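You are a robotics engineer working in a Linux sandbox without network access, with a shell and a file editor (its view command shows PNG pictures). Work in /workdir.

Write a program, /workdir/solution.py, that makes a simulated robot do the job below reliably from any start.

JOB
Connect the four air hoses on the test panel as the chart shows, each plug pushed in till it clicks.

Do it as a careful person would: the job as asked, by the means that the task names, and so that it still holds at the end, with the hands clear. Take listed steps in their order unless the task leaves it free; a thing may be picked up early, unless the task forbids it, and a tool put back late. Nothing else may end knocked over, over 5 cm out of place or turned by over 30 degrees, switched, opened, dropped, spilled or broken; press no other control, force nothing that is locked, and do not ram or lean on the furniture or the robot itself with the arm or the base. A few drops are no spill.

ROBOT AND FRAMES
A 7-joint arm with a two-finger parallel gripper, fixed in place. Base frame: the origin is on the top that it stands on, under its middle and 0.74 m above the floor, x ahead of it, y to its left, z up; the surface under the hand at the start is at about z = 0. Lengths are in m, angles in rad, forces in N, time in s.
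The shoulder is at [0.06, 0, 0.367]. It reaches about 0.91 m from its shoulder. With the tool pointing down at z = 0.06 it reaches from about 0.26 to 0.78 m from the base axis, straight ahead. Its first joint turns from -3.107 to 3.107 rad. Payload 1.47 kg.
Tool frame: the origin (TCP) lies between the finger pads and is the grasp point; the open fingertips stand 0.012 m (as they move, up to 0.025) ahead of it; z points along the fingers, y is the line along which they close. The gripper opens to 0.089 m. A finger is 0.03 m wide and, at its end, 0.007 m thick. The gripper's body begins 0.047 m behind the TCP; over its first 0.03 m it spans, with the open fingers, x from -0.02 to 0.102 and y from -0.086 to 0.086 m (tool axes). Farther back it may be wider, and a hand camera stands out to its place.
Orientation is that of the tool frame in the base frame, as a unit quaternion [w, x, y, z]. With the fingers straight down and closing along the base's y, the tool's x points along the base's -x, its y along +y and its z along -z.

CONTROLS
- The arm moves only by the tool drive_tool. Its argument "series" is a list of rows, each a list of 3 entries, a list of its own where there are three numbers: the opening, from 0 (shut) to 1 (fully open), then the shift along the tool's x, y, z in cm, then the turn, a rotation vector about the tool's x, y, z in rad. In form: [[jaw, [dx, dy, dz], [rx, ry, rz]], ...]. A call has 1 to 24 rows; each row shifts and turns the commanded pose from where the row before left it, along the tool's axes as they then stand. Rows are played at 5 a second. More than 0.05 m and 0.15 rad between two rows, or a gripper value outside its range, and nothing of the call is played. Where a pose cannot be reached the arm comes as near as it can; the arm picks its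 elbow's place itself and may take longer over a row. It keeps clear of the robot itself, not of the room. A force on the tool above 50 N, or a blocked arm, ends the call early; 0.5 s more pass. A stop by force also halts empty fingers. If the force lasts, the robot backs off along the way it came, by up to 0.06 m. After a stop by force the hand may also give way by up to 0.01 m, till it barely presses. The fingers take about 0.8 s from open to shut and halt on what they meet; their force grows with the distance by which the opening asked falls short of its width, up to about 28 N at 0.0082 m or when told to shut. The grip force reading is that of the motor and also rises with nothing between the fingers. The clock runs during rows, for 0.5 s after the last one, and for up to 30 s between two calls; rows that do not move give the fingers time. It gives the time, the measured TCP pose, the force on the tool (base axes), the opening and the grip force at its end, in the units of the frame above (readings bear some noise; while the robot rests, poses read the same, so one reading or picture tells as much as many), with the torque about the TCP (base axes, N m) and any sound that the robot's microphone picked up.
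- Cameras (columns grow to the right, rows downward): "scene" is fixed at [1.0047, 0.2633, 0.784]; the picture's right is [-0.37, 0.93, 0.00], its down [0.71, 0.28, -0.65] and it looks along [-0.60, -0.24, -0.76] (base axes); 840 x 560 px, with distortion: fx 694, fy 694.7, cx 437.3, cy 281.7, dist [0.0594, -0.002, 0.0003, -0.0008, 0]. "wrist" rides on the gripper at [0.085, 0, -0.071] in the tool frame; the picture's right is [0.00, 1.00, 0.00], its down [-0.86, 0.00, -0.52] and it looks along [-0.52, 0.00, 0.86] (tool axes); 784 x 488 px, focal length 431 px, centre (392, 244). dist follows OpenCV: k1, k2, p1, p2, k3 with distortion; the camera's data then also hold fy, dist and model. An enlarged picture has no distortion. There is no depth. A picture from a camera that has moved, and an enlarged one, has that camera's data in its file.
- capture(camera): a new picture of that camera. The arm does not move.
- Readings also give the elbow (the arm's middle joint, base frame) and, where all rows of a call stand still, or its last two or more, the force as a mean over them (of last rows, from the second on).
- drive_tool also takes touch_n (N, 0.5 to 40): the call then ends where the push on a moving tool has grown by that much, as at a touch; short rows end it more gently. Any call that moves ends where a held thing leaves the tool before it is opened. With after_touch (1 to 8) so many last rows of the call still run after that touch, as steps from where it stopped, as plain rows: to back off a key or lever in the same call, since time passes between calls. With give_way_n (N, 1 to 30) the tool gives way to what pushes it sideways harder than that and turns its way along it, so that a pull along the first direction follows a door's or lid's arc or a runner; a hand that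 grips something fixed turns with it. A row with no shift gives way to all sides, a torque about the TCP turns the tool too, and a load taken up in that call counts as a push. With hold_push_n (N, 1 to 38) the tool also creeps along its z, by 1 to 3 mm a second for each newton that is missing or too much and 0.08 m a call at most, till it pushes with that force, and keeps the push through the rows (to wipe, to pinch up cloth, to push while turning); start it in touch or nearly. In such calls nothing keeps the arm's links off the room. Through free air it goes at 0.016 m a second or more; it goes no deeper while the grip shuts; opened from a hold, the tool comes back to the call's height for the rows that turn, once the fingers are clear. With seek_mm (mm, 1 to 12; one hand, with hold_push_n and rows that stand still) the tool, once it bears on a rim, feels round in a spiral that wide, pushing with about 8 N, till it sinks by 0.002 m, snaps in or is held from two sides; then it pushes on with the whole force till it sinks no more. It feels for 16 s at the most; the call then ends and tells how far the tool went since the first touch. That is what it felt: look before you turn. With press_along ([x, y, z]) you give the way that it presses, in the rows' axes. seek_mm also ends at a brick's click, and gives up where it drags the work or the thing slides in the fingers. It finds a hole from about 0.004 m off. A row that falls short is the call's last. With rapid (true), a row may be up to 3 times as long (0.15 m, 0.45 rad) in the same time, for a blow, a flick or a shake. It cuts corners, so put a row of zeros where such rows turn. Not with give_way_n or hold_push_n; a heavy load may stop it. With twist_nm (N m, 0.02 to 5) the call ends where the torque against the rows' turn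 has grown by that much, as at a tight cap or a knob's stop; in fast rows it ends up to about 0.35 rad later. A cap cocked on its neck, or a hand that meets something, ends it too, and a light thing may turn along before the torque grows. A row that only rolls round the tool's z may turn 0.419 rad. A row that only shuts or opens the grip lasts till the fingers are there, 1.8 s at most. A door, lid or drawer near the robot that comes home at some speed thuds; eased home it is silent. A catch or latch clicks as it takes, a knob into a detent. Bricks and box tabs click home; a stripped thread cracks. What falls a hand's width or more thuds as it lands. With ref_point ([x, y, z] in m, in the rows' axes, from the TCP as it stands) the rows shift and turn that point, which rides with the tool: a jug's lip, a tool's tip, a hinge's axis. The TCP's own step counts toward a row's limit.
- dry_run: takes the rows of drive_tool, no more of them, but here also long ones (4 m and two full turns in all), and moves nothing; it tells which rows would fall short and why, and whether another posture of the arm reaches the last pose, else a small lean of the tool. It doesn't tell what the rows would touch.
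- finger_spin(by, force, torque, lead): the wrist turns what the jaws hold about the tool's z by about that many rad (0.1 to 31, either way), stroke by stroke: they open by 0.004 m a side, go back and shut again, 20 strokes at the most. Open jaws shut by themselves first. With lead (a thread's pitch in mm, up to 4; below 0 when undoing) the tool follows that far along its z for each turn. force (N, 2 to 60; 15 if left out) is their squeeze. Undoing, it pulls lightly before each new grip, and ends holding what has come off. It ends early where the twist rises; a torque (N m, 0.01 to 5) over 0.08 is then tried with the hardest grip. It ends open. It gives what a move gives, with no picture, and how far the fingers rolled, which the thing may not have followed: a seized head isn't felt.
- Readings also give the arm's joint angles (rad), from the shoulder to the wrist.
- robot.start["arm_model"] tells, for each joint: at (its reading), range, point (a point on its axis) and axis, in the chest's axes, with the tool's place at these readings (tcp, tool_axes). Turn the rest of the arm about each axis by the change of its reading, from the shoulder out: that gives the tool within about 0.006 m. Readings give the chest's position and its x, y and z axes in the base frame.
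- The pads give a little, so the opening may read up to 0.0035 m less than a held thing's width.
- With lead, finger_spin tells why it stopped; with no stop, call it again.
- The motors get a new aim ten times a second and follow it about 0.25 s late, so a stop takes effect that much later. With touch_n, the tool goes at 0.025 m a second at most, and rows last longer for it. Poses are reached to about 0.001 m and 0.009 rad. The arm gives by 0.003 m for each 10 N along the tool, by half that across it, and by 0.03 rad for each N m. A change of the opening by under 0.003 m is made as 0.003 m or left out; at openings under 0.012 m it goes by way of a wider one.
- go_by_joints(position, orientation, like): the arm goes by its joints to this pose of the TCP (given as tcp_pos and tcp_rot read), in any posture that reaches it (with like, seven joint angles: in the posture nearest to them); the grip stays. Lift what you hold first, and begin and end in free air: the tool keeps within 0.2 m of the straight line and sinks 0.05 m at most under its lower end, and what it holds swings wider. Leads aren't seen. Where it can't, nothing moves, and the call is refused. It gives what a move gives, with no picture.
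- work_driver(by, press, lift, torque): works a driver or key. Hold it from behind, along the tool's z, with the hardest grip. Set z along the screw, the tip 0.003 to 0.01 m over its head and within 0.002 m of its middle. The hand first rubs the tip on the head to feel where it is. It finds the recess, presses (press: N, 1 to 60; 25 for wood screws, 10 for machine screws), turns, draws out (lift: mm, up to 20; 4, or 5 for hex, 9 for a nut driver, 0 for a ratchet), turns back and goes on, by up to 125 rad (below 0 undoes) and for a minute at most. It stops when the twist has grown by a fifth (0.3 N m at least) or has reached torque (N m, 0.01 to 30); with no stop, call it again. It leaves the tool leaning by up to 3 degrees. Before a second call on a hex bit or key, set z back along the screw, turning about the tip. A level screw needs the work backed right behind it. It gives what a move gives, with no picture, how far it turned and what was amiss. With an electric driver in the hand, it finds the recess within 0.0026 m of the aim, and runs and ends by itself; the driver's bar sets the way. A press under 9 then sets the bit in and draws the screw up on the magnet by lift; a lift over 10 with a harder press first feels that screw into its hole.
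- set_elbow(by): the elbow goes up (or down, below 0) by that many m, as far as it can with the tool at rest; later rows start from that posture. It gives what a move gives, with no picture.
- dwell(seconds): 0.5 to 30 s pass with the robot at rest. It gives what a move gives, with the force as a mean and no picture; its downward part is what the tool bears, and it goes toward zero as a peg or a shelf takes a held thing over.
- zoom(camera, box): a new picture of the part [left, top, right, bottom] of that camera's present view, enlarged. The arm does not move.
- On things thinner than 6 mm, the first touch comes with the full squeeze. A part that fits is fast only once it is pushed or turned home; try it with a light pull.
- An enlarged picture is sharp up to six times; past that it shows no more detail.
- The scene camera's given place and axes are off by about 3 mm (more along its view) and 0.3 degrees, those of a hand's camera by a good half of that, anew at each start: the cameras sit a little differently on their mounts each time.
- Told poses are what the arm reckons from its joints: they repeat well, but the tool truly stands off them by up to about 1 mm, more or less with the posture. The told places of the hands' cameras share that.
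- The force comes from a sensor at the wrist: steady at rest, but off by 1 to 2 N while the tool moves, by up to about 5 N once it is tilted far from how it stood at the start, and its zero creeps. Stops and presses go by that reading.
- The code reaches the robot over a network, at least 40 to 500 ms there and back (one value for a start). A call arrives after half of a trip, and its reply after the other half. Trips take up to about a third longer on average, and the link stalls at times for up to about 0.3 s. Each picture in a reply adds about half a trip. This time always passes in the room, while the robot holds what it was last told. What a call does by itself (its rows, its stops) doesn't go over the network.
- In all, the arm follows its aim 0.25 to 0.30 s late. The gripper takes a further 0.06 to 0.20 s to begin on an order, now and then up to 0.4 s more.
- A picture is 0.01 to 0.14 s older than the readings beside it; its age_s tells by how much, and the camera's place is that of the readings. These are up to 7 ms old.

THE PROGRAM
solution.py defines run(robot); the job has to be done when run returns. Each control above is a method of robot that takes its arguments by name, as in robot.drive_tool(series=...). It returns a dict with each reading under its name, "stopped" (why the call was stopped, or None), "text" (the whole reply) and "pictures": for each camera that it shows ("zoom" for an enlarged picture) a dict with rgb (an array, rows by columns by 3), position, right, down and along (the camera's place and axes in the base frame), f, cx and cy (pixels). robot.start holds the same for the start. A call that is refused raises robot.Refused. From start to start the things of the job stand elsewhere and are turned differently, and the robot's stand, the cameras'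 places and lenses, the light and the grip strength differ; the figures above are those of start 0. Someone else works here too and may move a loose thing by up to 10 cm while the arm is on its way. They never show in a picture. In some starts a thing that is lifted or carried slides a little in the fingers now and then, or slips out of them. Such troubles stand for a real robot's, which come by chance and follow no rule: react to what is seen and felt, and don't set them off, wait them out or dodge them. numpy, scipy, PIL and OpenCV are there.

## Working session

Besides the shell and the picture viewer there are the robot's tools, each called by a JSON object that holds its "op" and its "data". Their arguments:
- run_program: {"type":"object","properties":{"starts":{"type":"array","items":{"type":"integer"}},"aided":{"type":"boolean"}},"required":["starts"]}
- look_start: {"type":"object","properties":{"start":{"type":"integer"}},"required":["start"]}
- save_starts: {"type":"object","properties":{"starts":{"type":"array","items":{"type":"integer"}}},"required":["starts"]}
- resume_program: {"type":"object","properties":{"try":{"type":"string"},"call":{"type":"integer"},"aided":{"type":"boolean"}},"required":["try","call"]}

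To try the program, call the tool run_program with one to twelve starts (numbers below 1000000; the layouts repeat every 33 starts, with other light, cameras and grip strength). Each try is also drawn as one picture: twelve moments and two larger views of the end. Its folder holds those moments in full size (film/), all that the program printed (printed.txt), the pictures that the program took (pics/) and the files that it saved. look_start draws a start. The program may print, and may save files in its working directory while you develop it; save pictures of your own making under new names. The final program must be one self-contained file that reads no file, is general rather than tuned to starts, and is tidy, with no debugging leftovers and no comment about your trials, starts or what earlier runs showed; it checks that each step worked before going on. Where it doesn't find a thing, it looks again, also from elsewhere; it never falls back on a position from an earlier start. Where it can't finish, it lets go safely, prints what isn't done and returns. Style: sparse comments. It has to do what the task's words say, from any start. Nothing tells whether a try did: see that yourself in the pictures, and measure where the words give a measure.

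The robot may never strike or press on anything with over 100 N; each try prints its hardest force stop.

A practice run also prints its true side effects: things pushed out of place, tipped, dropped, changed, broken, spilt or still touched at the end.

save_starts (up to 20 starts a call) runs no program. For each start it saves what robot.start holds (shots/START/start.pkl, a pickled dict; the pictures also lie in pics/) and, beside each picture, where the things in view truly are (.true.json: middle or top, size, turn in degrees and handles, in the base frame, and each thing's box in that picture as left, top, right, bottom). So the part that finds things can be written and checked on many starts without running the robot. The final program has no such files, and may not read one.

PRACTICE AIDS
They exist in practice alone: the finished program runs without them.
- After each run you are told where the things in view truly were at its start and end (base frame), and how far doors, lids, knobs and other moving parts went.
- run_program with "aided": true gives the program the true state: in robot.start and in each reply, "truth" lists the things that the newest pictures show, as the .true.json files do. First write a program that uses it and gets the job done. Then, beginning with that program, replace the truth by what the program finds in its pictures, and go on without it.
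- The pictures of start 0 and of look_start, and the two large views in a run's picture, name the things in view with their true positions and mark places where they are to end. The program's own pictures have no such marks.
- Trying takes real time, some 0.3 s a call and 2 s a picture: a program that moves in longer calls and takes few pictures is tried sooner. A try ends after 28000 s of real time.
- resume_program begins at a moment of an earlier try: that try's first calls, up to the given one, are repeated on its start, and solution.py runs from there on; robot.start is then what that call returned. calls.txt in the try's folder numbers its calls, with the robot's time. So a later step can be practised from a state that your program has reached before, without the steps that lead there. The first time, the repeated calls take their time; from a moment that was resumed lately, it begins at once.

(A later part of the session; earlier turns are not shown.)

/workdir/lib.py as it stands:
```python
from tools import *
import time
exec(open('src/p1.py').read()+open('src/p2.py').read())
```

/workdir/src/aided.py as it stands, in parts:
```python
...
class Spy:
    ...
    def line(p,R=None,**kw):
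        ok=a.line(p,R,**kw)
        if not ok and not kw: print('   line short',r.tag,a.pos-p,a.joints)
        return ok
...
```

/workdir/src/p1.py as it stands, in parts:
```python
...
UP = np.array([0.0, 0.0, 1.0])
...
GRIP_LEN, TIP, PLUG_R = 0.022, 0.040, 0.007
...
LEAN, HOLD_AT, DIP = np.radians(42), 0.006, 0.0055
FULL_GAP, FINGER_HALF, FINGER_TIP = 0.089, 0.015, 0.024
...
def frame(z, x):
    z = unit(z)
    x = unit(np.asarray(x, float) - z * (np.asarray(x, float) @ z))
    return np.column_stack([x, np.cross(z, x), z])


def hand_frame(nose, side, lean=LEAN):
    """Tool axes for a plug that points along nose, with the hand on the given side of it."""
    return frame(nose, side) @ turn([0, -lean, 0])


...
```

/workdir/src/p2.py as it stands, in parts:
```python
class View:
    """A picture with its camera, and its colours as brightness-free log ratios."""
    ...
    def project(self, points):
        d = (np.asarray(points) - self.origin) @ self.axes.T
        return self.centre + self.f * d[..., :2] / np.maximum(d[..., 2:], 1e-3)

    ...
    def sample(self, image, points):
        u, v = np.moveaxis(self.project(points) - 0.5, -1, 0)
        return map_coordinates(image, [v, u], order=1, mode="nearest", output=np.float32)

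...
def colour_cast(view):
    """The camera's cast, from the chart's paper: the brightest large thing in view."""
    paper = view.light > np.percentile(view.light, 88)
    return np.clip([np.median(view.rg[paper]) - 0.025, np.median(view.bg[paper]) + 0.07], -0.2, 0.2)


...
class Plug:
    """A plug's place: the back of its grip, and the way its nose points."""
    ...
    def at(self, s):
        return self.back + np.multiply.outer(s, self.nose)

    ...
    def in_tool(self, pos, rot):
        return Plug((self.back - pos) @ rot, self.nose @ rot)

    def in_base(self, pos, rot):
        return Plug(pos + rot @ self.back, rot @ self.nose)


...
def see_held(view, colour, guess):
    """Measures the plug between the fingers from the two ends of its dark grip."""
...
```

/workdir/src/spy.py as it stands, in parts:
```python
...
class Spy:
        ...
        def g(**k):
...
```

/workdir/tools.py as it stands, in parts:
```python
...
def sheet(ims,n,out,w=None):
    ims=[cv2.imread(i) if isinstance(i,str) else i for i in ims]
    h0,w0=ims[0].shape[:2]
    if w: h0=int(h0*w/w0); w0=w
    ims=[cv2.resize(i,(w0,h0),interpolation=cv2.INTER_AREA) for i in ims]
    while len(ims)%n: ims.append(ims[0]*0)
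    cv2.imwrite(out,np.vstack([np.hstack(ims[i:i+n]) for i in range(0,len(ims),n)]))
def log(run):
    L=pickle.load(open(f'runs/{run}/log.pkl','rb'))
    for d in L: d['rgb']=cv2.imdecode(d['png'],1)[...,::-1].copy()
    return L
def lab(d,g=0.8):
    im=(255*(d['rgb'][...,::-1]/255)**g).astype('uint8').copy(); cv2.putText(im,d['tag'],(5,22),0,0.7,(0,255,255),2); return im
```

{"op": "run_program", "data": {"starts": [4,1,6,7], "aided": true}}

```text
start 4: the program ran to its end; ended at 533 s after 396 calls; force stops 0; side effects: none; picture: runs/012_start4/film.png
truly, at the start (base frame, m): blue air hose middle [0.542, 0.083, 0.012]; blue hose plug middle [0.769, 0.078, 0.016], turned -91.0 degrees; blue hose plug middle [0.314, 0.088, 0.016], turned -91.0 degrees; red air hose middle [0.54, 0.002, 0.012]; red hose plug middle [0.767, -0.004, 0.016], turned -91.0 degrees; red hose plug middle [0.312, 0.006, 0.016], turned -91.0 degrees; yellow air hose middle [0.542, 0.124, 0.012]; yellow hose plug middle [0.77, 0.119, 0.016], turned -91.0 degrees; yellow hose plug middle [0.315, 0.129, 0.016], turned -91.0 degrees; green air hose middle [0.541, 0.042, 0.012]; green hose plug middle [0.768, 0.037, 0.016], turned -91.0 degrees; green hose plug middle [0.313, 0.047, 0.016], turned -91.0 degrees; air test panel middle [0.641, -0.114, 0.021], turned 177.0 degrees; hose board middle [0.541, 0.068, 0.005], turned 179.0 degrees; hose chart middle [0.621, -0.359, 0.133], turned 167.0 degrees
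truly, at the end (base frame, m): blue air hose middle [0.695, -0.091, 0.09]; blue hose plug middle [0.818, -0.098, 0.052], turned -46.0 degrees; blue hose plug middle [0.559, -0.084, 0.052], turned 111.0 degrees; red air hose middle [0.682, -0.155, 0.127]; red hose plug middle [0.78, -0.096, 0.052], turned -57.0 degrees; red hose plug middle [0.628, -0.088, 0.052], turned 66.0 degrees; yellow air hose middle [0.596, -0.127, 0.132]; yellow hose plug middle [0.742, -0.093, 0.052], turned -26.0 degrees; yellow hose plug middle [0.467, -0.079, 0.052], turned 64.0 degrees; green air hose middle [0.588, -0.146, 0.126]; green hose plug middle [0.704, -0.092, 0.052], turned -71.0 degrees; green hose plug middle [0.505, -0.081, 0.052], turned 64.0 degrees; hose board middle [0.541, 0.068, 0.005], turned 179.0 degrees; air test panel middle [0.641, -0.114, 0.021], turned 177.0 degrees
.8] 'snap'
   SEATED yellow 3 offset [ -5.9  -0.2 -12.2] az 0 t 392.6
      seen 0 [0.804 0.093 0.012] True
== blue 1 [0.804 0.094 0.012] [-0.151  0.19  -0.03 ] [0.5   0.866 0.   ] 1
      call 303 plug [0.804 0.096 0.017] [ 0.519  0.855 -0.   ] ('err', array([ 1.1, -0.1,  0.8]), 90)
      options [(np.float64(0.0), True, 42, 0.006, 0.027), (np.float64(0.3), True, 42, 0.006, 0.02), (np.float64(0.3), True, 42, 0.003, 0.027)] 0
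      touch True -1.4 0.4 gap 0.0136
      call 308 held moved [-0.9 -0.1  0.3] 13.6 ('err', array([-0.2,  0.6,  1. ]), 90)
        ring 61 0.81 [-0.4 -0.8  0.3]
        ring 61 0.38 [-0.5 -0.9  0.5]
      call 314 held moved [-1.2 -0.  -0.5] 13.7 ('err', array([-2.1,  0.3, -0.7]), 1)
      try 0 0 touch 1.2 depth 5.4 [-2.1  0.  11.3] [ 1.1 -0.8 -0.5]
      pressed [-0.9 -0.8 13.4] 'snap'
   SEATED blue 1 offset [ -0.7   0.4 -10.6] az 24 t 442.4
      seen 0 [0.426 0.058 0.012] True
== yellow D [0.426 0.059 0.012] [ 0.224  0.135 -0.03 ] [-0.707  0.707  0.   ] 1
      call 341 plug [0.429 0.06  0.015] [-0.723  0.691  0.   ] ('err', array([-0.8, -0.4,  0.7]), 90)
      options [(np.float64(0.0), True, 42, 0.006, 0.027), (np.float64(0.3), True, 42, 0.006, 0.02), (np.float64(0.3), True, 42, 0.003, 0.027)] 0
      touch True 0.4 0.5 gap 0.0136
      call 346 held moved [-1.   0.5  0.2] 13.7 ('err', array([-0.6,  0.8,  0.9]), 90)
        ring 61 1.02 [ 0.1 -1.2  0.3]
        ring 61 0.73 [ 0.1 -1.4  0.3]
      held None
      put down [0.503 0.1   0.012] [-0.779  0.627 -0.   ] 1.9
Trying again: the yellow plug did not get to port D.
      seen 0 [0.487 0.099 0.012] True
== yellow D [0.487 0.099 0.012] [ 0.165  0.178 -0.03 ] [-0.131  0.991  0.   ] 1
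      call 368 plug [0.489 0.101 0.016] [-0.171  0.985  0.   ] ('err', array([-0.2,  0.6,  0.9]), 90)
      options [(np.float64(0.0), True, 42, 0.006, 0.027), (np.float64(0.3), True, 42, 0.006, 0.02), (np.float64(0.3), True, 42, 0.003, 0.027)] 0
      touch True -0.3 0.2 gap 0.0136
      call 373 held moved [-1.1  0.6 -0.3] 13.7 ('err', array([-0.5,  0.7,  1.3]), 90)
        ring 61 1.01 [-0.  -0.9  0.2]
        ring 61 0.71 [ 0.1 -1.2  0.2]
      call 379 held moved [-1.  -1.  -0.6] 13.7 ('err', array([-1.4,  0.2,  0.6]), 0)
      try 0 0 touch 0.6 depth 5.3 [-2.2 -0.7 11.1] [ 0.9 -0.6 -1. ]
      pressed [-0.4 -0.9  8.7] 'snap'
   SEATED yellow D offset [ -0.6   0.4 -10.4] az 0 t 521.2
1 0.82; 2 0.8; 3 0.49; 4 0.98; A 0.98; B 0.96; C 0.96; D 0.78; 3 0.36; 3 0.76; All four hoses are connected.

start 1: the program ran to its end; ended at 351 s after 281 calls; force stops 0; side effects: none; picture: runs/012_start1/film.png
truly, at the start (base frame, m): blue air hose middle [0.409, 0.227, 0.012]; blue hose plug middle [0.636, 0.225, 0.016], turned -90.0 degrees; blue hose plug middle [0.181, 0.229, 0.016], turned -90.0 degrees; red air hose middle [0.408, 0.145, 0.012]; red hose plug middle [0.636, 0.143, 0.016], turned -90.0 degrees; red hose plug middle [0.18, 0.147, 0.016], turned -90.0 degrees; yellow air hose middle [0.409, 0.268, 0.012]; yellow hose plug middle [0.637, 0.266, 0.016], turned -90.0 degrees; yellow hose plug middle [0.181, 0.27, 0.016], turned -90.0 degrees; green air hose middle [0.408, 0.186, 0.012]; green hose plug middle [0.636, 0.184, 0.016], turned -90.0 degrees; green hose plug middle [0.18, 0.188, 0.016], turned -90.0 degrees; air test panel middle [0.53, 0.011, 0.021], turned 179.0 degrees; hose board middle [0.408, 0.212, 0.005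], turned 180.0 degrees; hose chart middle [0.48, -0.211, 0.133], turned 179.0 degrees
truly, at the end (base frame, m): blue air hose middle [0.589, 0.0, 0.134]; blue hose plug middle [0.706, 0.034, 0.052], turned -24.0 degrees; blue hose plug middle [0.446, 0.038, 0.052], turned 112.0 degrees; red air hose middle [0.57, -0.025, 0.132]; red hose plug middle [0.668, 0.035, 0.052], turned -69.0 degrees; red hose plug middle [0.516, 0.037, 0.052], turned 67.0 degrees; yellow air hose middle [0.482, -0.002, 0.134]; yellow hose plug middle [0.63, 0.035, 0.052], turned -69.0 degrees; yellow hose plug middle [0.354, 0.04, 0.052], turned 68.0 degrees; green air hose middle [0.478, -0.022, 0.129]; green hose plug middle [0.592, 0.036, 0.052], turned -69.0 degrees; green hose plug middle [0.392, 0.039, 0.053], turned 67.0 degrees; hose board middle [0.408, 0.212, 0.005], turned 180.0 degrees; air test panel middle [0.53, 0.011, 0.021], turned 179.0 degrees; hose chart middle [0.48, -0.211, 0.133], turned 179.0 degrees
012] True
== yellow 3 [0.63  0.267 0.012] [-0.095  0.23  -0.03 ] [ 0.991 -0.131  0.   ] 2
      call 183 plug [0.629 0.265 0.015] [ 1.    -0.017 -0.   ] ('err', array([-1.1,  1.1,  0.5]), 90)
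      options [(np.float64(0.0), True, 42, 0.006, 0.027), (np.float64(0.3), True, 42, 0.006, 0.02), (np.float64(0.3), True, 42, 0.003, 0.027)] 418
      touch True -0.2 0.6 gap 0.0136
      call 190 held moved [-0.9 -0.2  0.4] 14.2 ('err', array([-1.4,  1.5,  1. ]), 90)
        ring 61 1.04 [ 1.1 -2.4 -1. ]
        ring 61 0.73 [ 1.2 -2.9 -0.9]
      call 197 held moved [-0.8 -0.2 -0.8] 13.9 ('err', array([-1.6, -0.9,  0.5]), 1)
      try 0 0 touch 0.6 depth 3.6 [-3.7  0.4 10.6] [0.2 0.  0.2]
      pressed [-1.7 -0.3 13. ] 'snap'
   SEATED yellow 3 offset [-0.3  0.5 -9.8] az 0 t 265.4
      seen 0 [0.667 0.249 0.012] True
== blue 1 [0.667 0.249 0.012] [-0.133  0.213 -0.03 ] [0.259 0.966 0.   ] 1
      call 221 plug [0.666 0.251 0.016] [ 0.288  0.958 -0.   ] ('err', array([-0.1,  0.3,  1.5]), 90)
      options [(np.float64(0.0), True, 42, 0.006, 0.027), (np.float64(0.3), True, 42, 0.006, 0.02), (np.float64(0.3), True, 42, 0.003, 0.027)] 0
      touch True -0.4 -0.3 gap 0.0136
      call 226 held moved [-1.3  0.2 -0.7] 13.5 ('err', array([-0.7,  0.1,  1.4]), 90)
        ring 61 1.03 [ 0.7 -2.2 -1.1]
        ring 61 0.72 [ 1.  -2.5 -1.1]
      call 232 held moved [-0.3 -0.5 -0.9] 13.8 ('err', array([-1.8, -0.8,  1.1]), 0)
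      try 0 0 touch 0.5 depth 4.7 [-1.6  0.2 10.2] [ 0.4 -0.1  0.2]
      pressed [-0.4 -0.3 12.4] 'snap'
   SEATED blue 1 offset [ -0.3   0.9 -10.1] az 0 t 306.6
      seen 0 [0.33  0.212 0.012] True
== yellow D [0.33  0.212 0.012] [ 0.204  0.17  -0.03 ] [-0.707  0.707  0.   ] 1
      call 256 plug [0.33  0.213 0.016] [-0.723  0.691  0.   ] ('err', array([-0.5,  1.2,  1.9]), 90)
      options [(np.float64(0.0), True, 42, 0.006, 0.027), (np.float64(0.3), True, 42, 0.006, 0.02), (np.float64(0.3), True, 42, 0.003, 0.027)] 0
      touch True -0.0 0.8 gap 0.0136
      call 261 held moved [-0.8  0.1 -1.2] 13.6 ('err', array([-0.6,  0.1,  1.5]), 90)
        ring 61 1.01 [ 1.1 -3.4 -0.2]
        ring 61 0.71 [ 1.  -3.5 -0.4]
      call 267 held moved [-1.3 -0.2 -0.5] 13.6 ('err', array([-2. , -0.9,  0.3]), 1)
      try 0 0 touch 1.1 depth 5.7 [-0.5 -1.5 13.4] [ 0.5 -0.3  0.1]
      pressed [ 0.4 -0.1 10.2] 'snap'
   SEATED yellow D offset [ -0.7   0.7 -10.1] az 0 t 343.4
1 0.8; 2 0.8; 3 0.87; 4 0.98; A 1.0; B 0.98; C 0.8; D 0.78; All four hoses are connected.

start 6: the program ran to its end; ended at 983 s after 769 calls; force stops 0; side effects: none; picture: runs/012_start6/film.png
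truly, at the start (base frame, m): blue air hose middle [0.64, 0.187, 0.012]; blue hose plug middle [0.867, 0.187, 0.016], turned -90.0 degrees; blue hose plug middle [0.412, 0.188, 0.016], turned -90.0 degrees; red air hose middle [0.639, 0.106, 0.012]; red hose plug middle [0.867, 0.105, 0.016], turned -90.0 degrees; red hose plug middle [0.412, 0.106, 0.016], turned -90.0 degrees; yellow air hose middle [0.64, 0.228, 0.012]; yellow hose plug middle [0.867, 0.228, 0.016], turned -90.0 degrees; yellow hose plug middle [0.412, 0.229, 0.016], turned -90.0 degrees; green air hose middle [0.639, 0.146, 0.012]; green hose plug middle [0.867, 0.146, 0.016], turned -90.0 degrees; green hose plug middle [0.412, 0.147, 0.016], turned -90.0 degrees; hose board middle [0.64, 0.172, 0.005], turned 180.0 degrees; air test panel middle [0.587, -0.025, 0.021], turned 177.0 degrees
truly, at the end (base frame, m): blue air hose middle [0.65, -0.043, 0.108]; blue hose plug middle [0.764, -0.007, 0.052], turned -14.0 degrees; blue hose plug middle [0.504, 0.005, 0.052], turned 111.0 degrees; red air hose middle [0.64, -0.078, 0.1]; red hose plug middle [0.726, -0.006, 0.052], turned -71.0 degrees; red hose plug middle [0.574, 0.001, 0.052], turned 66.0 degrees; yellow air hose middle [0.569, 0.005, 0.068]; yellow hose plug middle [0.413, 0.01, 0.053], turned 53.0 degrees; yellow hose plug middle [0.688, -0.003, 0.053], turned -71.0 degrees; green air hose middle [0.58, -0.02, 0.079]; green hose plug middle [0.65, -0.002, 0.052], turned -25.0 degrees; green hose plug middle [0.45, 0.008, 0.052], turned 111.0 degrees; hose board middle [0.64, 0.172, 0.005], turned 180.0 degrees; air test panel middle [0.587, -0.025, 0.021], turned 177.0 degrees; hose chart middle [0.582, -0.261, 0.133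], turned 178.0 degrees
  0.012] [ 0.021 -0.014 -0.03 ] [0.609 0.793 0.   ] 1
      call 630 plug [0.576 0.002 0.055] [-0.029 -0.04  -0.999] ('err', array([-0.9, -1.2,  5.9]), 1)
      options [(np.float64(6.6), True, 36, 0.003, 0.027), (np.float64(6.9), True, 36, 0.003, 0.02), (np.float64(7.8), True, 36, 0.003, 0.027)] 1355
      touch True 3.5 0.2 Trying again: the red plug was missed.
      seen 5 [ 0.564 -0.012  0.012] True
== red A [ 0.566 -0.011  0.012] [ 0.022 -0.015 -0.03 ] [0.609 0.793 0.   ] 1
      call 656 plug [0.578 0.001 0.044] [-0.044 -0.023 -0.999] ('err', array([-4.1, -2.2, 16.9]), 2)
      options [] 1404
Trying again: the red plug lies out of reach.
      seen 5 [ 0.564 -0.012  0.012] True
== red A [ 0.566 -0.011  0.012] [ 0.021 -0.014 -0.03 ] [0.609 0.793 0.   ] 1
      call 674 plug [0.578 0.001 0.047] [-0.003 -0.012 -1.   ] ('err', array([-0.6, -3.9, 13.5]), 2)
      options [] 1413
Trying again: the red plug lies out of reach.
      seen 5 [ 0.565 -0.012  0.012] True
== red A [ 0.566 -0.012  0.012] [ 0.022 -0.015 -0.03 ] [0.609 0.793 0.   ] 1
      call 692 plug [0.578 0.001 0.046] [-0.04  -0.02  -0.999] ('err', array([-4. , -1.8, 15.1]), 2)
      options [] 1391
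Trying again: the red plug lies out of reach.
      seen 5 [ 0.564 -0.012  0.012] True
== red A [ 0.566 -0.011  0.012] [ 0.021 -0.015 -0.03 ] [0.609 0.793 0.   ] 1
      call 710 plug [0.578 0.001 0.046] [-0.016 -0.009 -1.   ] ('err', array([-3.5, -2. , 15.3]), 2)
      options [] 1425
Trying again: the red plug lies out of reach.
      seen 5 [ 0.564 -0.013  0.012] True
== red A [ 0.566 -0.011  0.012] [ 0.021 -0.015 -0.03 ] [0.609 0.793 0.   ] 1
      call 728 plug [0.578 0.001 0.046] [-0.002 -0.013 -1.   ] ('err', array([-0.3, -3.9, 14.6]), 2)
      options [] 1429
Trying again: the red plug lies out of reach.
      seen 4 [ 0.572 -0.013  0.012] False
      seen 5 [ 0.564 -0.012  0.012] True
== red A [ 0.566 -0.011  0.012] [ 0.021 -0.015 -0.03 ] [0.609 0.793 0.   ] 1
      call 747 plug [0.578 0.001 0.048] [-0.004  0.003 -1.   ] ('err', array([-2.5,  2.6, 13.5]), 2)
      options [] 1440
Trying again: the red plug lies out of reach.
      seen 5 [ 0.564 -0.013  0.012] True
== red A [ 0.566 -0.012  0.012] [ 0.021 -0.015 -0.03 ] [0.609 0.793 0.   ] 1
      call 765 plug [ 0.579 -0.     0.04 ] [-0.04   0.073 -0.997] ('err', array([-4.2,  3.8, 20.4]), 2)
      options [] 1528
Trying again: the red plug lies out of reach.
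1 0.89; 2 0.91; 3 0.98; 4 0.98; B 0.98; C 0.78; D 0.62; Not connected: port A.

start 7: the program ran to its end; ended at 315 s after 293 calls; force stops 0; side effects: none; picture: runs/012_start7/film.png
truly, at the start (base frame, m): blue air hose middle [0.548, 0.244, 0.012]; blue hose plug middle [0.775, 0.232, 0.016], turned -93.0 degrees; blue hose plug middle [0.321, 0.255, 0.016], turned -93.0 degrees; red air hose middle [0.544, 0.162, 0.012]; red hose plug middle [0.771, 0.15, 0.016], turned -93.0 degrees; red hose plug middle [0.316, 0.173, 0.016], turned -93.0 degrees; yellow air hose middle [0.55, 0.285, 0.012]; yellow hose plug middle [0.778, 0.273, 0.016], turned -93.0 degrees; yellow hose plug middle [0.323, 0.296, 0.016], turned -93.0 degrees; green air hose middle [0.546, 0.203, 0.012]; green hose plug middle [0.773, 0.191, 0.016], turned -93.0 degrees; green hose plug middle [0.318, 0.214, 0.016], turned -93.0 degrees; hose board middle [0.547, 0.229, 0.005], turned 177.0 degrees
truly, at the end (base frame, m): blue air hose middle [0.651, 0.021, 0.135]; blue hose plug middle [0.763, 0.064, 0.052], turned -7.0 degrees; blue hose plug middle [0.503, 0.045, 0.052], turned 117.0 degrees; red air hose middle [0.632, -0.002, 0.139]; red hose plug middle [0.725, 0.062, 0.052], turned -63.0 degrees; red hose plug middle [0.573, 0.051, 0.052], turned 73.0 degrees; yellow air hose middle [0.542, 0.012, 0.139]; yellow hose plug middle [0.687, 0.059, 0.052], turned -64.0 degrees; yellow hose plug middle [0.412, 0.039, 0.052], turned 72.0 degrees; green air hose middle [0.539, -0.006, 0.138]; green hose plug middle [0.649, 0.056, 0.052], turned -63.0 degrees; green hose plug middle [0.449, 0.042, 0.052], turned 72.0 degrees; hose board middle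 [0.547, 0.229, 0.005], turned 177.0 degrees; air test panel middle [0.589, 0.026, 0.021], turned -176.0 degrees; hose chart middle [0.556, -0.2, 0.133], turned 171.0 degrees
     seen 0 [0.328 0.293 0.012] True
== yellow 3 [0.774 0.272 0.012] [-0.202  0.207 -0.03 ] [1. 0. 0.] 2
      call 194 plug [0.77  0.273 0.018] [ 0.998 -0.055 -0.   ] ('err', array([2.1, 0.1, 1.4]), 90)
      options [(np.float64(0.0), True, 42, 0.006, 0.027), (np.float64(0.3), True, 42, 0.006, 0.02), (np.float64(0.3), True, 42, 0.003, 0.027)] 373
      touch True -1.1 -0.0 gap 0.0137
      call 199 held moved [ 0.2  0.2 -0.1] 14.5 ('err', array([ 2.2, -0.7,  1.2]), 90)
        ring 61 1.04 [0.2 1.  2.7]
        ring 61 0.78 [0.2 1.2 2.8]
      call 206 held moved [-0.4  0.1 -2. ] 13.7 ('err', array([-0.9,  0. , -2.6]), 2)
      try 0 0 touch 1.0 depth 3.9 [-4.8 -0.3 11.2] [-1.4  0.8 -1.6]
      pressed [-0.6 -0.1 11.4] 'snap'
   SEATED yellow 3 offset [ -1.2   0.1 -10.3] az 0 t 236.6
      seen 0 [0.789 0.242 0.012] True
== blue 1 [0.789 0.242 0.012] [-0.214  0.176 -0.03 ] [0.609 0.793 0.   ] 1
      call 231 plug [0.785 0.244 0.017] [ 0.663  0.748 -0.   ] ('err', array([0.8, 1. , 0.4]), 90)
      options [(np.float64(0.0), True, 42, 0.006, 0.027), (np.float64(0.3), True, 42, 0.006, 0.02), (np.float64(0.3), True, 42, 0.003, 0.027)] 0
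      touch True -2.1 -0.4 gap 0.0137
      call 236 held moved [ 0.5 -0.5 -0.3] 13.6 ('err', array([ 0.2, -0.1,  0.9]), 90)
        ring 61 1.05 [0.3 0.9 3. ]
        ring 61 0.76 [1.3 0.9 2. ]
      call 242 held moved [-2.4 -2.2  3.1] 13.5 ('err', array([-0.7,  1. , -2.2]), 1)
      try 0 0 touch 4.6 depth 8.7 [-0.6 -0.8 10.4] [-1.1  0.6 -1.7]
      pressed [-1.8 -1.2 13.9] 'snap'
   SEATED blue 1 offset [ -1.8   1.5 -14. ] az 12 t 275.6
      seen 0 [0.395 0.25  0.012] True
== yellow D [0.395 0.25  0.012] [ 0.178  0.213 -0.03 ] [-0.609  0.793  0.   ] 1
      call 268 plug [0.396 0.252 0.017] [-0.707  0.708 -0.   ] ('err', array([ 0.8,  0.7, -0.3]), 90)
      options [(np.float64(0.0), True, 42, 0.006, 0.027), (np.float64(0.3), True, 42, 0.006, 0.02), (np.float64(0.3), True, 42, 0.003, 0.027)] 0
      touch True -1.5 0.7 gap 0.0137
      call 273 held moved [-0.3  0.   0.2] 13.9 ('err', array([ 0. , -0.7, -0.1]), 90)
        ring 61 0.96 [0.3 1.9 1.7]
        ring 61 0.76 [0.4 1.6 1.6]
      call 279 held moved [-0.7 -0.4 -1.3] 13.8 ('err', array([-0.4,  0.6, -0.9]), 1)
      try 0 0 touch 1.0 depth 5.2 [-1.6 -0.7 12.2] [-1.4  0.5 -1.8]
      pressed [-1.2  0.8  9.2] 'snap'
   SEATED yellow D offset [-0.9  0.2 -9.8] az 0 t 308.8
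1 0.98; 2 0.98; 3 0.91; 4 0.96; A 0.96; B 0.96; C 0.93; D 0.82; All four hoses are connected.
```

```bash
cd /workdir; cat > show.sh <<'E'
#!/bin/bash
# condensed view of a run's printout
grep -v -E "^ +options|^chart|seen [0-9] .* True" runs/$1/printed.txt | sed -e 's/np.float64//g' -e "s/('err', array(/err(/" -e 's/  */ /g' | cut -c1-170
E
chmod +x show.sh; ./show.sh 012_start6 | head -190
```

```text
mount [-2.6 1.6 -0.8] panel [0.588 0.002 0.042] [-0.999 0.051 0. ]
== red 2 [0.863 0.104 0.012] [-0.269 0.115 -0.03 ] [1. 0. 0.] 2
 call 18 plug [0.86 0.105 0.016] [ 1. -0.012 -0. ] err([ 0.2, -0.1, 1.7]), 90)
 touch True -1.0 -0.2 gap 0.0135
 call 23 held moved [-0.3 -0.6 0.9] 13.4 err([ 0.2, -0.4, 2. ]), 90)
 ring 61 1.08 [ 0.2 -1.5 -0.5]
 ring 61 0.82 [ 0.2 -1.2 -0.5]
 call 30 held moved [-0.5 0.8 -0.8] 14.0 err([-0.6, 0.2, 1. ]), 0)
 try 0 0 touch 0.3 depth 4.9 [-1.4 0.6 10.6] [ 0.1 -0.2 0.2]
 pressed [-1.4 0.1 16.5] 'snap'
 SEATED red 2 offset [ -0.2 -0.4 -10.3] az 0 t 55.0
== red A [0.409 0.112 0.012] [ 0.184 0.1 -0.03 ] [-0.924 0.383 0. ] 1
 call 57 plug [0.409 0.113 0.016] [-0.877 0.481 -0. ] err([ 0.3, -0. , 2.4]), 90)
 touch True -1.2 -0.6 gap 0.0135
 call 62 held moved [0.2 0.3 0.4] 13.7 err([0.1, 0. , 2.2]), 90)
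 ring 61 1.06 [ 0.2 -1.8 -0.4]
 ring 61 0.78 [ 0.7 -1.7 -1.1]
 call 68 held moved [-0.6 -0.8 -1.1] 13.7 err([-0.7, 0.2, 0.5]), 1)
 try 0 0 touch 0.3 depth 4.3 [-2.1 -0.1 10.1] [ 0.1 -0.3 0.2]
 pressed [-0.8 0.7 13.6] 'snap'
 SEATED red A offset [ 0.1 -0.2 -9.7] az 0 t 93.6
== green C [0.418 0.146 0.012] [ 0.177 0.135 -0.03 ] [-0.991 -0.131 0. ] 2
 call 92 plug [0.419 0.147 0.016] [-1. -0.009 -0. ] err([-0.4, -0.4, 2.2]), 90)
 touch True -0.3 0.2 gap 0.0135
 call 97 held moved [0. 0.8 0.2] 13.7 err([0.4, 0.8, 2.3]), 90)
 ring 61 1.05 [-0. -1.7 -0.8]
 ring 61 0.78 [ 0.2 -1.8 -0.7]
 call 104 held moved [-0.6 -1.2 -0.9] 13.7 err([-0.1, -0.4, 1.1]), 1)
 try 0 0 touch 0.5 depth 4.9 [-2. 0.2 11.1] [ 0.1 -0.1 0.2]
 pressed [-1.5 -0.7 16.7] 'snap'
 SEATED green C offset [ -0.1 0.2 -10. ] az 0 t 132.6
== green 4 [0.779 0.123 0.012] [-0.184 0.13 -0.03 ] [0.924 0.383 0. ] 1
 call 124 plug [0.778 0.123 0.017] [ 0.889 0.458 -0. ] err([0.7, 0.5, 1.9]), 90)
 touch True -1.5 -0.2 gap 0.0135
 call 129 held moved [-1.7 0. 11.8] -3.3 err([-0.4, 3. , 2.1]), 90)
Trying again: the green plug was not taken properly.
== green 4 [0.788 0.128 0.012] [-0.193 0.136 -0.03 ] [0.793 0.609 0. ] 1
 call 141 plug [0.787 0.13 0.016] [ 0.822 0.57 -0. ] err([-0.2, -0.2, 1.4]), 90)
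 touch True -0.5 -0.1 gap 0.0135
 call 146 held moved [-0.3 -0.4 0.3] 13.7 err([ 0.1, -0.7, 1.7]), 90)
 ring 61 1.08 [-0. -1.4 -0.8]
 ring 61 0.77 [-0. -1.1 -0.4]
 call 152 held moved [-0.5 1. -1.6] 13.8 err([-1. , -0.3, 0.5]), 0)
 try 0 0 touch 0.2 depth 4.6 [-2.1 -0.2 11.7] [ 0.2 -0.1 0.1]
 pressed [-1.3 -1. 15. ] 'snap'
 SEATED green 4 offset [-0.7 -0.4 -9.8] az 0 t 200.0
== blue B [0.419 0.188 0.012] [ 0.179 0.176 -0.03 ] [-0.991 -0.131 0. ] 2
 call 177 plug [0.419 0.188 0.017] [-1. -0. -0.] err([ 1.4, -0.2, 2.3]), 90)
 touch True -2.3 -0.3 gap 0.0135
 call 182 held moved [0.1 0.4 0.6] 13.8 err([ 0.3, -0.4, 2.2]), 90)
 ring 61 1.06 [ 0. -1.6 -0.6]
 ring 61 0.79 [ 1. -2.4 -1.3]
 call 189 held moved [-1.9 -0.6 -0.8] 13.7 err([-0.2, 0.4, 1.1]), 1)
 try 0 0 touch 0.2 depth 4.1 [-2.1 -0.6 11.2] [-0.1 -0.1 0.4]
 pressed [-1.7 -0.7 15.9] 'snap'
 SEATED blue B offset [-0.3 -0.5 -9.5] az 0 t 243.9
== yellow 3 [0.863 0.228 0.012] [-0.263 0.239 -0.03 ] [1. 0. 0.] 2
 call 214 plug [0.86 0.228 0.017] [ 1. -0.011 0. ] err([ 0.8, -0.3, 2. ]), 90)
 touch True -1.3 -0.3 gap 0.0135
 call 219 held moved [-0.2 0.5 0.4] 14.9 err([0.1, 0.8, 2.2]), 90)
 ring 61 1.07 [ 0.1 -1.6 -0.4]
 ring 61 0.72 [ 1.7 -2.4 -3. ]
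 held None
 put down [0.685 0.133 0.012] [-0.659 -0.752 -0. ] 4.2
Trying again: the yellow plug did not get to port 3.
== yellow 3 [0.691 0.13 0.012] [-0.096 0.132 -0.03 ] [ 0.609 -0.793 0. ] 2
 call 244 plug [0.69 0.131 0.016] [ 0.553 -0.833 -0. ] err([-0.1, 0. , 1. ]), 90)
 touch True -0.4 0.2 gap 0.0135
 call 249 held moved [-0.4 0. -0.2] 12.0 err([0.2, 0.1, 1.2]), 90)
 ring 61 1.09 [-0.1 -1.3 -0.5]
 ring 61 0.75 [-0.1 -0.9 -0.2]
 held None
 put down [0.609 0.121 0.012] [-0.988 -0.155 -0. ] 3.1
Trying again: the yellow plug did not get to port 3.
== yellow 3 [0.611 0.119 0.012] [-0.017 0.117 -0.03 ] [-0.5 0.866 0. ] 2
 call 273 plug [0.609 0.122 0.015] [-0.592 0.806 -0. ] err([-0.7, -0.3, 1.9]), 90)
 touch True -0.1 -0.1 gap 0.0135
 call 278 held moved [ 0. 0.1 -0.4] 13.6 err([ 0.3, -0.1, 1.8]), 90)
 ring 61 1.08 [-0. -1.3 -0.7]
 ring 61 0.77 [ 0.2 -1.4 -0.7]
 held None
 put down [0.685 0.133 0.012] [-0.994 0.11 -0. ] 2.9
Trying again: the yellow plug did not get to port 3.
== yellow 3 [0.687 0.129 0.012] [-0.093 0.131 -0.03 ] [-0.383 0.924 0. ] 2
 refused it found no way there; nothing moved
 TROUBLE not at its place
== yellow 3 [0.473 0.278 0.012] [ 0.129 0.27 -0.03 ] [-0.131 0.991 0. ] 1
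 call 308 plug [0.471 0.279 0.009] [-0.252 0.96 -0.122] err([ 0.5, -0.3, 2.3]), 83)
 touch False -2.9 0.9 gap 0.0135
 call 313 held moved [ 6.3 -0.3 -1. ] 13.7 err([ 6.4, -0.4, 1.3]), 84)
Trying again: the yellow plug was not taken properly.
== yellow 3 [0.473 0.278 0.012] [ 0.129 0.27 -0.03 ] [-0.131 0.991 0. ] 1
 call 330 plug [0.471 0.279 0.009] [-0.243 0.963 -0.118] err([ 0.2, -0.2, 2.4]), 83)
 touch False -3.0 0.0 gap 0.0135
 call 335 held moved [ 6.9 -0. -0.3] 13.6 err([ 6.4, -0.2, 1.7]), 84)
Trying again: the yellow plug was not taken properly.
== yellow 3 [0.473 0.278 0.012] [ 0.129 0.27 -0.03 ] [-0.131 0.991 0. ] 1
 call 352 plug [0.472 0.278 0.011] [-0.237 0.954 -0.182] err([1.8, 0.3, 1.8]), 83)
 touch False -2.8 0.2 gap 0.0135
 put down [0.434 0.22 0.012] [-0.252 0.968 -0. ] 0.6
== yellow 3 [0.432 0.219 0.012] [ 0.167 0.209 -0.03 ] [-0.131 0.991 0. ] 1
 call 376 plug [0.432 0.221 0.017] [-0.123 0.992 0. ] err([ 1.1, -0.6, 2.3]), 90)
 touch True -1.8 -0.2 gap 0.0135
 call 381 held moved [-0.2 0.1 1.2] 13.6 err([ 0.3, -0.1, 2.3]), 90)
 ring 61 1.09 [-0. -1.3 -0.9]
 ring 61 0.78 [ 0.1 -1.2 -0.4]
 held None
 put down [0.64 0.135 0.012] [-0.828 0.561 -0. ] 2.1
Trying again: the yellow plug did not get to port 3.
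== yellow 3 [0.739 0.115 0.012] [-0.145 0.12 -0.03 ] [ 0.966 -0.259 0. ] 2
 call 404 plug [0.738 0.116 0.016] [ 0.974 -0.226 -0. ] err([ 0. , -0.2, 1.6]), 90)
 touch True -0.3 0.3 gap 0.0135
 call 409 held moved [-0.6 0. 0.2] 12.6 err([-0. , 0.6, 2. ]), 90)
 ring 61 1.09 [-0.1 -1.3 -0.6]
 ring 61 0.79 [-0.1 -1.4 -0.4]
 held None
 put down [0.594 0.122 0.012] [-0.993 0.121 -0. ] 2.2
Trying again: the yellow plug did not get to port 3.
 seen 0 [0.641 0.076 0.012] False
== yellow 3 [0.629 0.116 0.012] [-0.035 0.116 -0.03 ] [-0.259 0.966 0. ] 2
 call 434 plug [0.627 0.122 0.02 ] [-0.323 0.924 -0.204] err([ 0.3, -0.6, 1.9]), 76)
 touch True -0.8 0.6 gap 0.0143
 call 439 held moved [-4.9 0.1 -0.2] 15.7 err([-1.9, 1.4, 0.9]), 89)
Trying again: the yellow plug was not taken properly.
== blue 1 [0.81 0.161 0.012] [-0.214 0.17 -0.03 ] [0.609 0.793 0. ] 1
 call 452 plug [0.808 0.163 0.017] [ 0.708 0.706 -0. ] err([ 0.5, -1. , 1.8]), 90)
 touch True -1.3 0.0 gap 0.0135
 call 457 held moved [-0.6 0.3 1.2] 14.8 err([-0.2, 0. , 2.1]), 90)
 ring 61 1.04 [-0.1 -1.3 -0.6]
 ring 61 0.79 [ 0.2 -1.1 -0.7]
 call 463 held moved [-0.1 -0.2 -1.2] 13.9 err([-0.9, -0.1, 0.6]), 1)
 try 0 0 touch 0.4 depth 3.3 [-3.8 0.6 10.3] [ 0.3 -0.1 0.1]
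 pressed [-0.6 -0.4 14.2] 'snap'
 SEATED blue 1 offset [ -0.4 0. -10.2] az 12 t 605.5
 seen 0 [0.639 0.076 0.012] False
== yellow D [0.593 0.12 0.012] [ 0.001 0.118 -0.03 ] [-0.991 -0.131 0. ] 2
 call 488 plug [0.594 0.122 0.02 ] [-0.897 0.374 -0.235] err([ 0.4, 0.7, -0.8]), 80)
 touch True -1.7 0.3 gap 0.0143
 call 495 held moved [0.6 1.1 3. ] 15.0 err([-0.6, 0.5, 2. ]), 79)
 ring 61 1.05 [ 0. -1.7 -0.8]
 ring 61 0.79 [ 0.2 -2. -0.8]
 call 501 held moved [-0.9 -1.3 -1.3] 13.9 err([-1.5, 0.3, 1. ]), 4)
 try 0 0 touch 0.9 depth 4.3 [-1. -0.7 11.1] [0.3 0. 0.2]
 pressed [-0.1 -0.6 9.2] 'snap'
 SEATED yellow D offset [-0.7 -0.4 -9.2] az 0 t 653.2
== yellow 3 [0.568 0.092 0.012] [ 0.025 0.088 -0.03 ] [0.383 0.924 0. ] 1
 call 526 plug [0.568 0.098 0.025] [ 0.303 0.818 -0.489] err([1.7, 0. , 1. ]), 61)
 touch False -3.0 -0.5 gap 0.0135
 call 531 held moved [-1.4 0.4 1.2] 14.8 err([0.5, 0.7, 1.8]), 61)
 STOP 532 carry yellow3 drive_tool stopped in row 16: the held thing left the tool; the commanded pose is now the measured one
 HEARD 532 thud carry yellow3
Trying again: the yellow plug did not get to port 3.
== yellow 3 [0.644 0.108 0.012] [-0.051 0.109 -0.03 ] [ 0.966 -0.259 0. ] 1
 call 545 plug [0.643 0.11 0.017] [ 0.893 -0.449 -0. ] err([ 1.3, -0.4, 1.4]), 88)
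 refused it found no way there; nothing moved
Trying again: the yellow plug was missed.
== yellow 3 [0.644 0.108 0.012] [-0.05 0.108 -0.03 ] [ 0.966 -0.259 0. ] 1
 call 556 plug [0.643 0.11 0.017] [ 0.893 -0.45 -0. ] err([ 1. , -0.4, 1.2]), 88)
 touch True -1.5 -0.3 gap 0.0135
 call 563 held moved [-0.4 0. 1.6] 12.7 err([0.1, 0.3, 2.3]), 87)
 ring 61 1.09 [ 0.1 -1.3 -0.8]
 ring 61 0.79 [ 0. -1.5 -0.6]
 call 570 held moved [-0.8 0.3 -0.3] 14.0 err([-0.9, -0.2, 1.4]), 3)
 try 0 0 touch 0.9 depth 3.8 [-4.9 0.4 10.1] [0.1 0. 0.2]
 pressed [-2.1 -0.3 15. ] 'thudsnap'
 SEATED yellow 3 offset [ -0.2 -0.4 -10.6] az 0 t 746.4
== red A [ 0.571 -0.033 0.012] [ 0.015 -0.037 -0.03 ] [0. 1. 0.] 1
 TROUBLE not at its place
== red A [ 0.59 -0.035 0.012] [-0.003 -0.037 -0.03 ] [-0.259 0.966 0. ] 1
 TROUBLE not at its place
== red A [ 0.567 -0.011 0.012] [ 0.021 -0.014 -0.03 ] [0.609 0.793 0. ] 1
 call 630 plug [0.576 0.002 0.055] [-0.029 -0.04 -0.999] err([-0.9, -1.2, 5.9]), 1)
 touch True 3.5 0.2 Trying again: the red plug was missed.
== red A [ 0.566 -0.011 0.012] [ 0.022 -0.015 -0.03 ] [0.609 0.793 0. ] 1
 call 656 plug [0.578 0.001 0.044] [-0.044 -0.023 -0.999] err([-4.1, -2.2, 16.9]), 2)
Trying again: the red plug lies out of reach.
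== red A [ 0.566 -0.011 0.012] [ 0.021 -0.014 -0.03 ] [0.609 0.793 0. ] 1
 call 674 plug [0.578 0.001 0.047] [-0.003 -0.012 -1. ] err([-0.6, -3.9, 13.5]), 2)
Trying again: the red plug lies out of reach.
== red A [ 0.566 -0.012 0.012] [ 0.022 -0.015 -0.03 ] [0.609 0.793 0. ] 1
 call 692 plug [0.578 0.001 0.046] [-0.04 -0.02 -0.999] err([-4. , -1.8, 15.1]), 2)
Trying again: the red plug lies out of reach.
== red A [ 0.566 -0.011 0.012] [ 0.021 -0.015 -0.03 ] [0.609 0.793 0. ] 1
 call 710 plug [0.578 0.001 0.046] [-0.016 -0.009 -1. ] err([-3.5, -2. , 15.3]), 2)
Trying again: the red plug lies out of reach.
== red A [ 0.566 -0.011 0.012] [ 0.021 -0.015 -0.03 ] [0.609 0.793 0. ] 1
 call 728 plug [0.578 0.001 0.046] [-0.002 -0.013 -1. ] err([-0.3, -3.9, 14.6]), 2)
Trying again: the red plug lies out of reach.
 seen 4 [ 0.572 -0.013 0.012] False
== red A [ 0.566 -0.011 0.012] [ 0.021 -0.015 -0.03 ] [0.609 0.793 0. ] 1
```

```bash
cd /workdir; cat > t5.py <<'E'
from lib import *
L=log('012_start6')
H=[d for d in L if d['cam']=='zoom' and d['gap']<0.02]
print([(d['n'],d['tag']) for d in H])
sel=[d for d in H if d['n'] in (129,152,219,226,255,313,335,439,501,570,197,387)]
L4=log('012_start4'); sel+=[d for d in L4 if d['n']==352]
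sheet([lab(d) for d in sel],3,'tmp/a.png',523)
E
python t5.py
```

```text
[(23, 'held red2'), (27, 'port red2'), (29, 'port red2'), (30, 'port red2'), (62, 'held redA'), (65, 'port redA'), (67, 'port redA'), (68, 'port redA'), (97, 'held greenC'), (101, 'port greenC'), (103, 'port greenC'), (104, 'port greenC'), (129, 'held green4'), (146, 'held green4'), (149, 'port green4'), (151, 'port green4'), (152, 'port green4'), (182, 'held blueB'), (186, 'port blueB'), (188, 'port blueB'), (189, 'port blueB'), (219, 'held yellow3'), (223, 'port yellow3'), (225, 'port yellow3'), (226, 'port yellow3'), (249, 'held yellow3'), (253, 'port yellow3'), (255, 'port yellow3'), (256, 'port yellow3'), (278, 'held yellow3'), (281, 'port yellow3'), (283, 'port yellow3'), (284, 'port yellow3'), (313, 'held yellow3'), (335, 'held yellow3'), (381, 'held yellow3'), (384, 'port yellow3'), (386, 'port yellow3'), (387, 'port yellow3'), (409, 'held yellow3'), (413, 'port yellow3'), (415, 'port yellow3'), (416, 'port yellow3'), (439, 'held yellow3'), (457, 'held blue1'), (460, 'port blue1'), (462, 'port blue1'), (463, 'port blue1'), (495, 'held yellowD'), (498, 'port yellowD'), (500, 'port yellowD'), (501, 'port yellowD'), (531, 'held yellow3'), (563, 'held yellow3'), (567, 'port yellow3'), (569, 'port yellow3'), (570, 'port yellow3')]
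```

View /workdir/tmp/a.png

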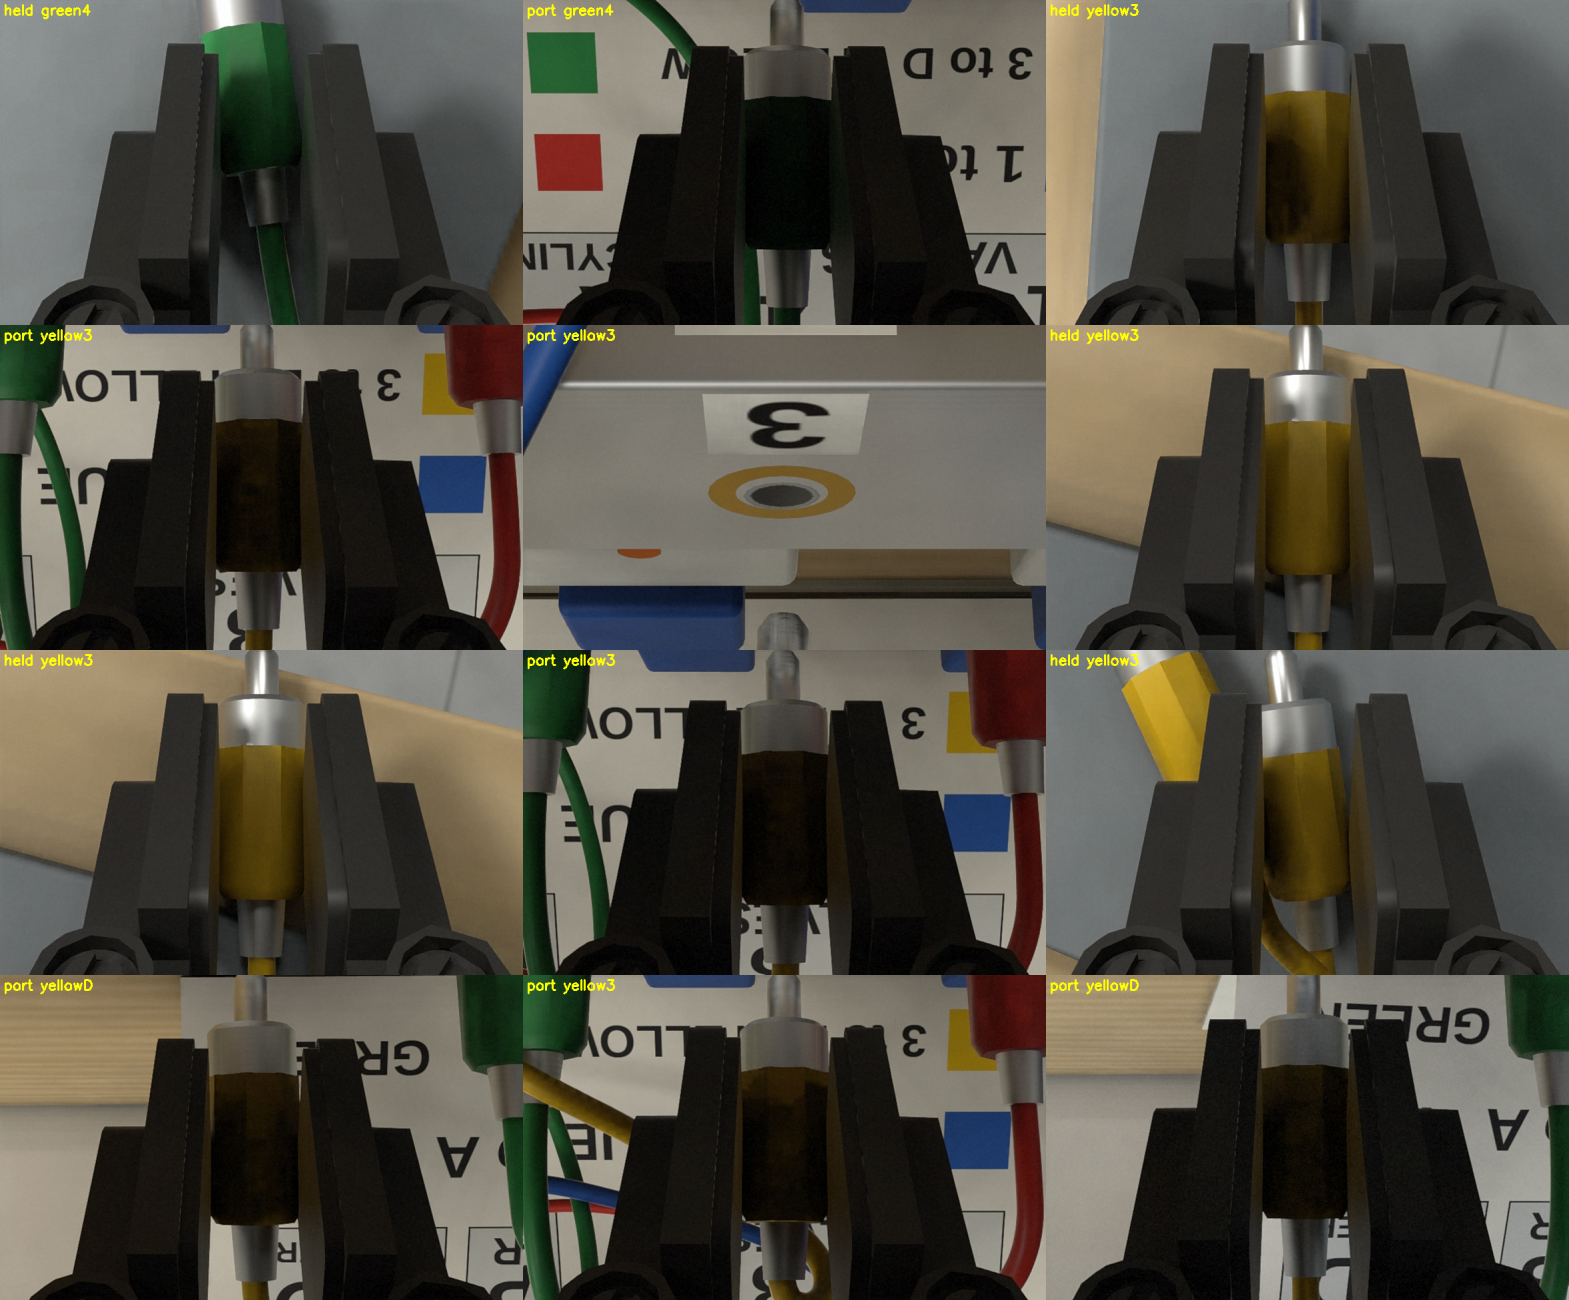

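```bash
cd /workdir; cat > t5.py <<'E'
from lib import *
import matplotlib; matplotlib.use('Agg')
E
python t5.py; cat > t5.py <<'E'
from lib import *
L=log('012_start6'); m=np.array([-2.6,1.6,-.8])*1e-3
cast=colour_cast(View([d for d in L if d['tag']=='chart'][0]))
p=Plug(np.zeros(3),np.array([1.,0,0])); rot=hand_frame(p.nose,UP,LEAN); corner=np.array([-FINGER_HALF,0,FINGER_TIP]); pos=p.at(HOLD_AT)-DIP*UP-rot@corner; held=p.in_tool(pos,rot)
print(held.back,held.nose)
ims=[]
for d in L:
    if d['n'] in (219,313,335,381,226):
        w,x,y,z=d['rot']; R=Rotation.from_quat([x,y,z,w]).as_matrix(); pos=np.array(d['pos'])
        v=View(d,m,cast); g=held.in_base(pos,R); q=see_held(v,'yellow',g)
        toward, across, nose = frame(g.nose, v.origin - g.middle).T
        s=np.arange(-0.018, 0.040, 0.0005); line=g.at(s)+PLUG_R*toward
        print(d['n'],None if q is None else 1e3*(q.in_tool(pos,R).back-held.back)@frame(held.nose,[1,0,0]))
        print(v.sample(v.rgb.min(2),line).round().astype(int))
        im=lab(d,0.6)
        if q is not None:
            for u in v.project(np.array([q.at(0)+.0055*toward,q.at(.022)+.007*toward])): cv2.line(im,(int(u[0])-30,int(u[1])),(int(u[0])+30,int(u[1])),(255,0,255),1)
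        ims.append(im[:,250:540])
sheet(ims,5,'tmp/a.png')
E
python t5.py
```

```text
[-0.0149  0.      0.0159] [0.6691 0.     0.7431]
219 [-0.1984  0.4544  0.3616]
[  2   2   2   2   2   2   2   2   3   3   3   3   3   3   3   3   2   3   4   3   3  17  42  40  38  39  39  38  37  37  36  36  35  35  35  36  33   8   4
   4   3   4   3   4   2   2   2   2   2   2   2   2   2   2   3   2   1   2   2   2   2   2   2   4   4   3   4   4   4   5   5   6   8  11  12  14  14  15
  17  18  18  92 108 107 109 108 110 108 109 110 110 111 109 112 113  90  81  80  79  81  79  80  80  80  79  78  79  78  81  80  80  80  80  80  81  81]
226 None
[ 2  2  2  2  2  2  2  2  2  2  2  2  2  2  2  2  2  2  2  2  2  2  2  2  2 22 30 29 28 28 27 27 26 24 24 23 20 18 18 17 14  1  3  2  1  2  2  2  2  1  1  1  2
  2  2  2  2  2  1  2  1  1  2  2  1  1  1  1  2  3  1  1  1  1  1  1  3  2  2  2  4  1  2  2 38 43 44 44 46 46 47 49 49 49 50 51 53 52 47 46 57 56 57 59 62 66
 74 78 80 82 80 80 74 71 71 71]
313 [ 6.2939 -0.2722 -0.9767]
[  4   4   4   4   4   4   4   4   4   4   4   4   4   4   4   4   3   4   5   3   5  46  47  49  48  50  52  51  51  53  52  54  53  49  29  18  10   3   3
   3   4   5   5   4   4   4   5   6   6   7   6   5   5   4   6   6   7   6   5   7   8   8   9   9  10  10  11  11  12  13  14  15  15  18  17  19  19  20
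  20  23  69 140 142 143 146 149 153 160 167 174 179 180 183 184 180  62 157 203 214 220 227 229 227 225 220 212 201 185 168 147  97  97  97  97  97  97]
335 [ 6.8547 -0.0765 -0.2708]
[  5   5   5   5   5   5   5   5   5   5   5   5   5   5   5   5   5   5   5   5   5   4  34  46  48  49  49  51  50  51  50  50  51  50  50  35  15  11   4
   4   3   5   5   4   5   4   4   5   5   6   4   6   6   5   6   5   5   6   6   8   6   6   8   8   8   9  10  10  11  11  12  12  14  16  16  17  17  19
  19  19  21  24 130 138 139 140 144 148 154 164 175 183 188 190 191 192 140  63 242 250 253 253 253 252 253 252 251 246 237 218 194 153 129 129 129 129]
381 [-0.1499  0.0527  1.1683]
[  3   3   3   3   3   3   3   3   3   3   3   3   3   3   3   3   3   3   3   3   3   4   1  39  42  42  43  41  41  42  42  42  42  41  42  32  17  16  13
   2   1   3   3   3   5   3   4   4   3   3   3   4   3   3   3   4   5   5   5   4   6   5   7   7   7   7   7   8   8   7   9   9   9  11  10  12  13  12
  15  15  15  17  23 103 105 108 112 119 129 135 143 147 148 149 152 154 154  75 107 175 196 219 231 237 238 239 240 238 240 239 238 230 210 210 211 211]Traceback (most recent call last):
  File "/workdir/t5.py", line 2, in <module>
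    import matplotlib; matplotlib.use('Agg')
    ^^^^^^^^^^^^^^^^^
ModuleNotFoundError: No module named 'matplotlib'
```

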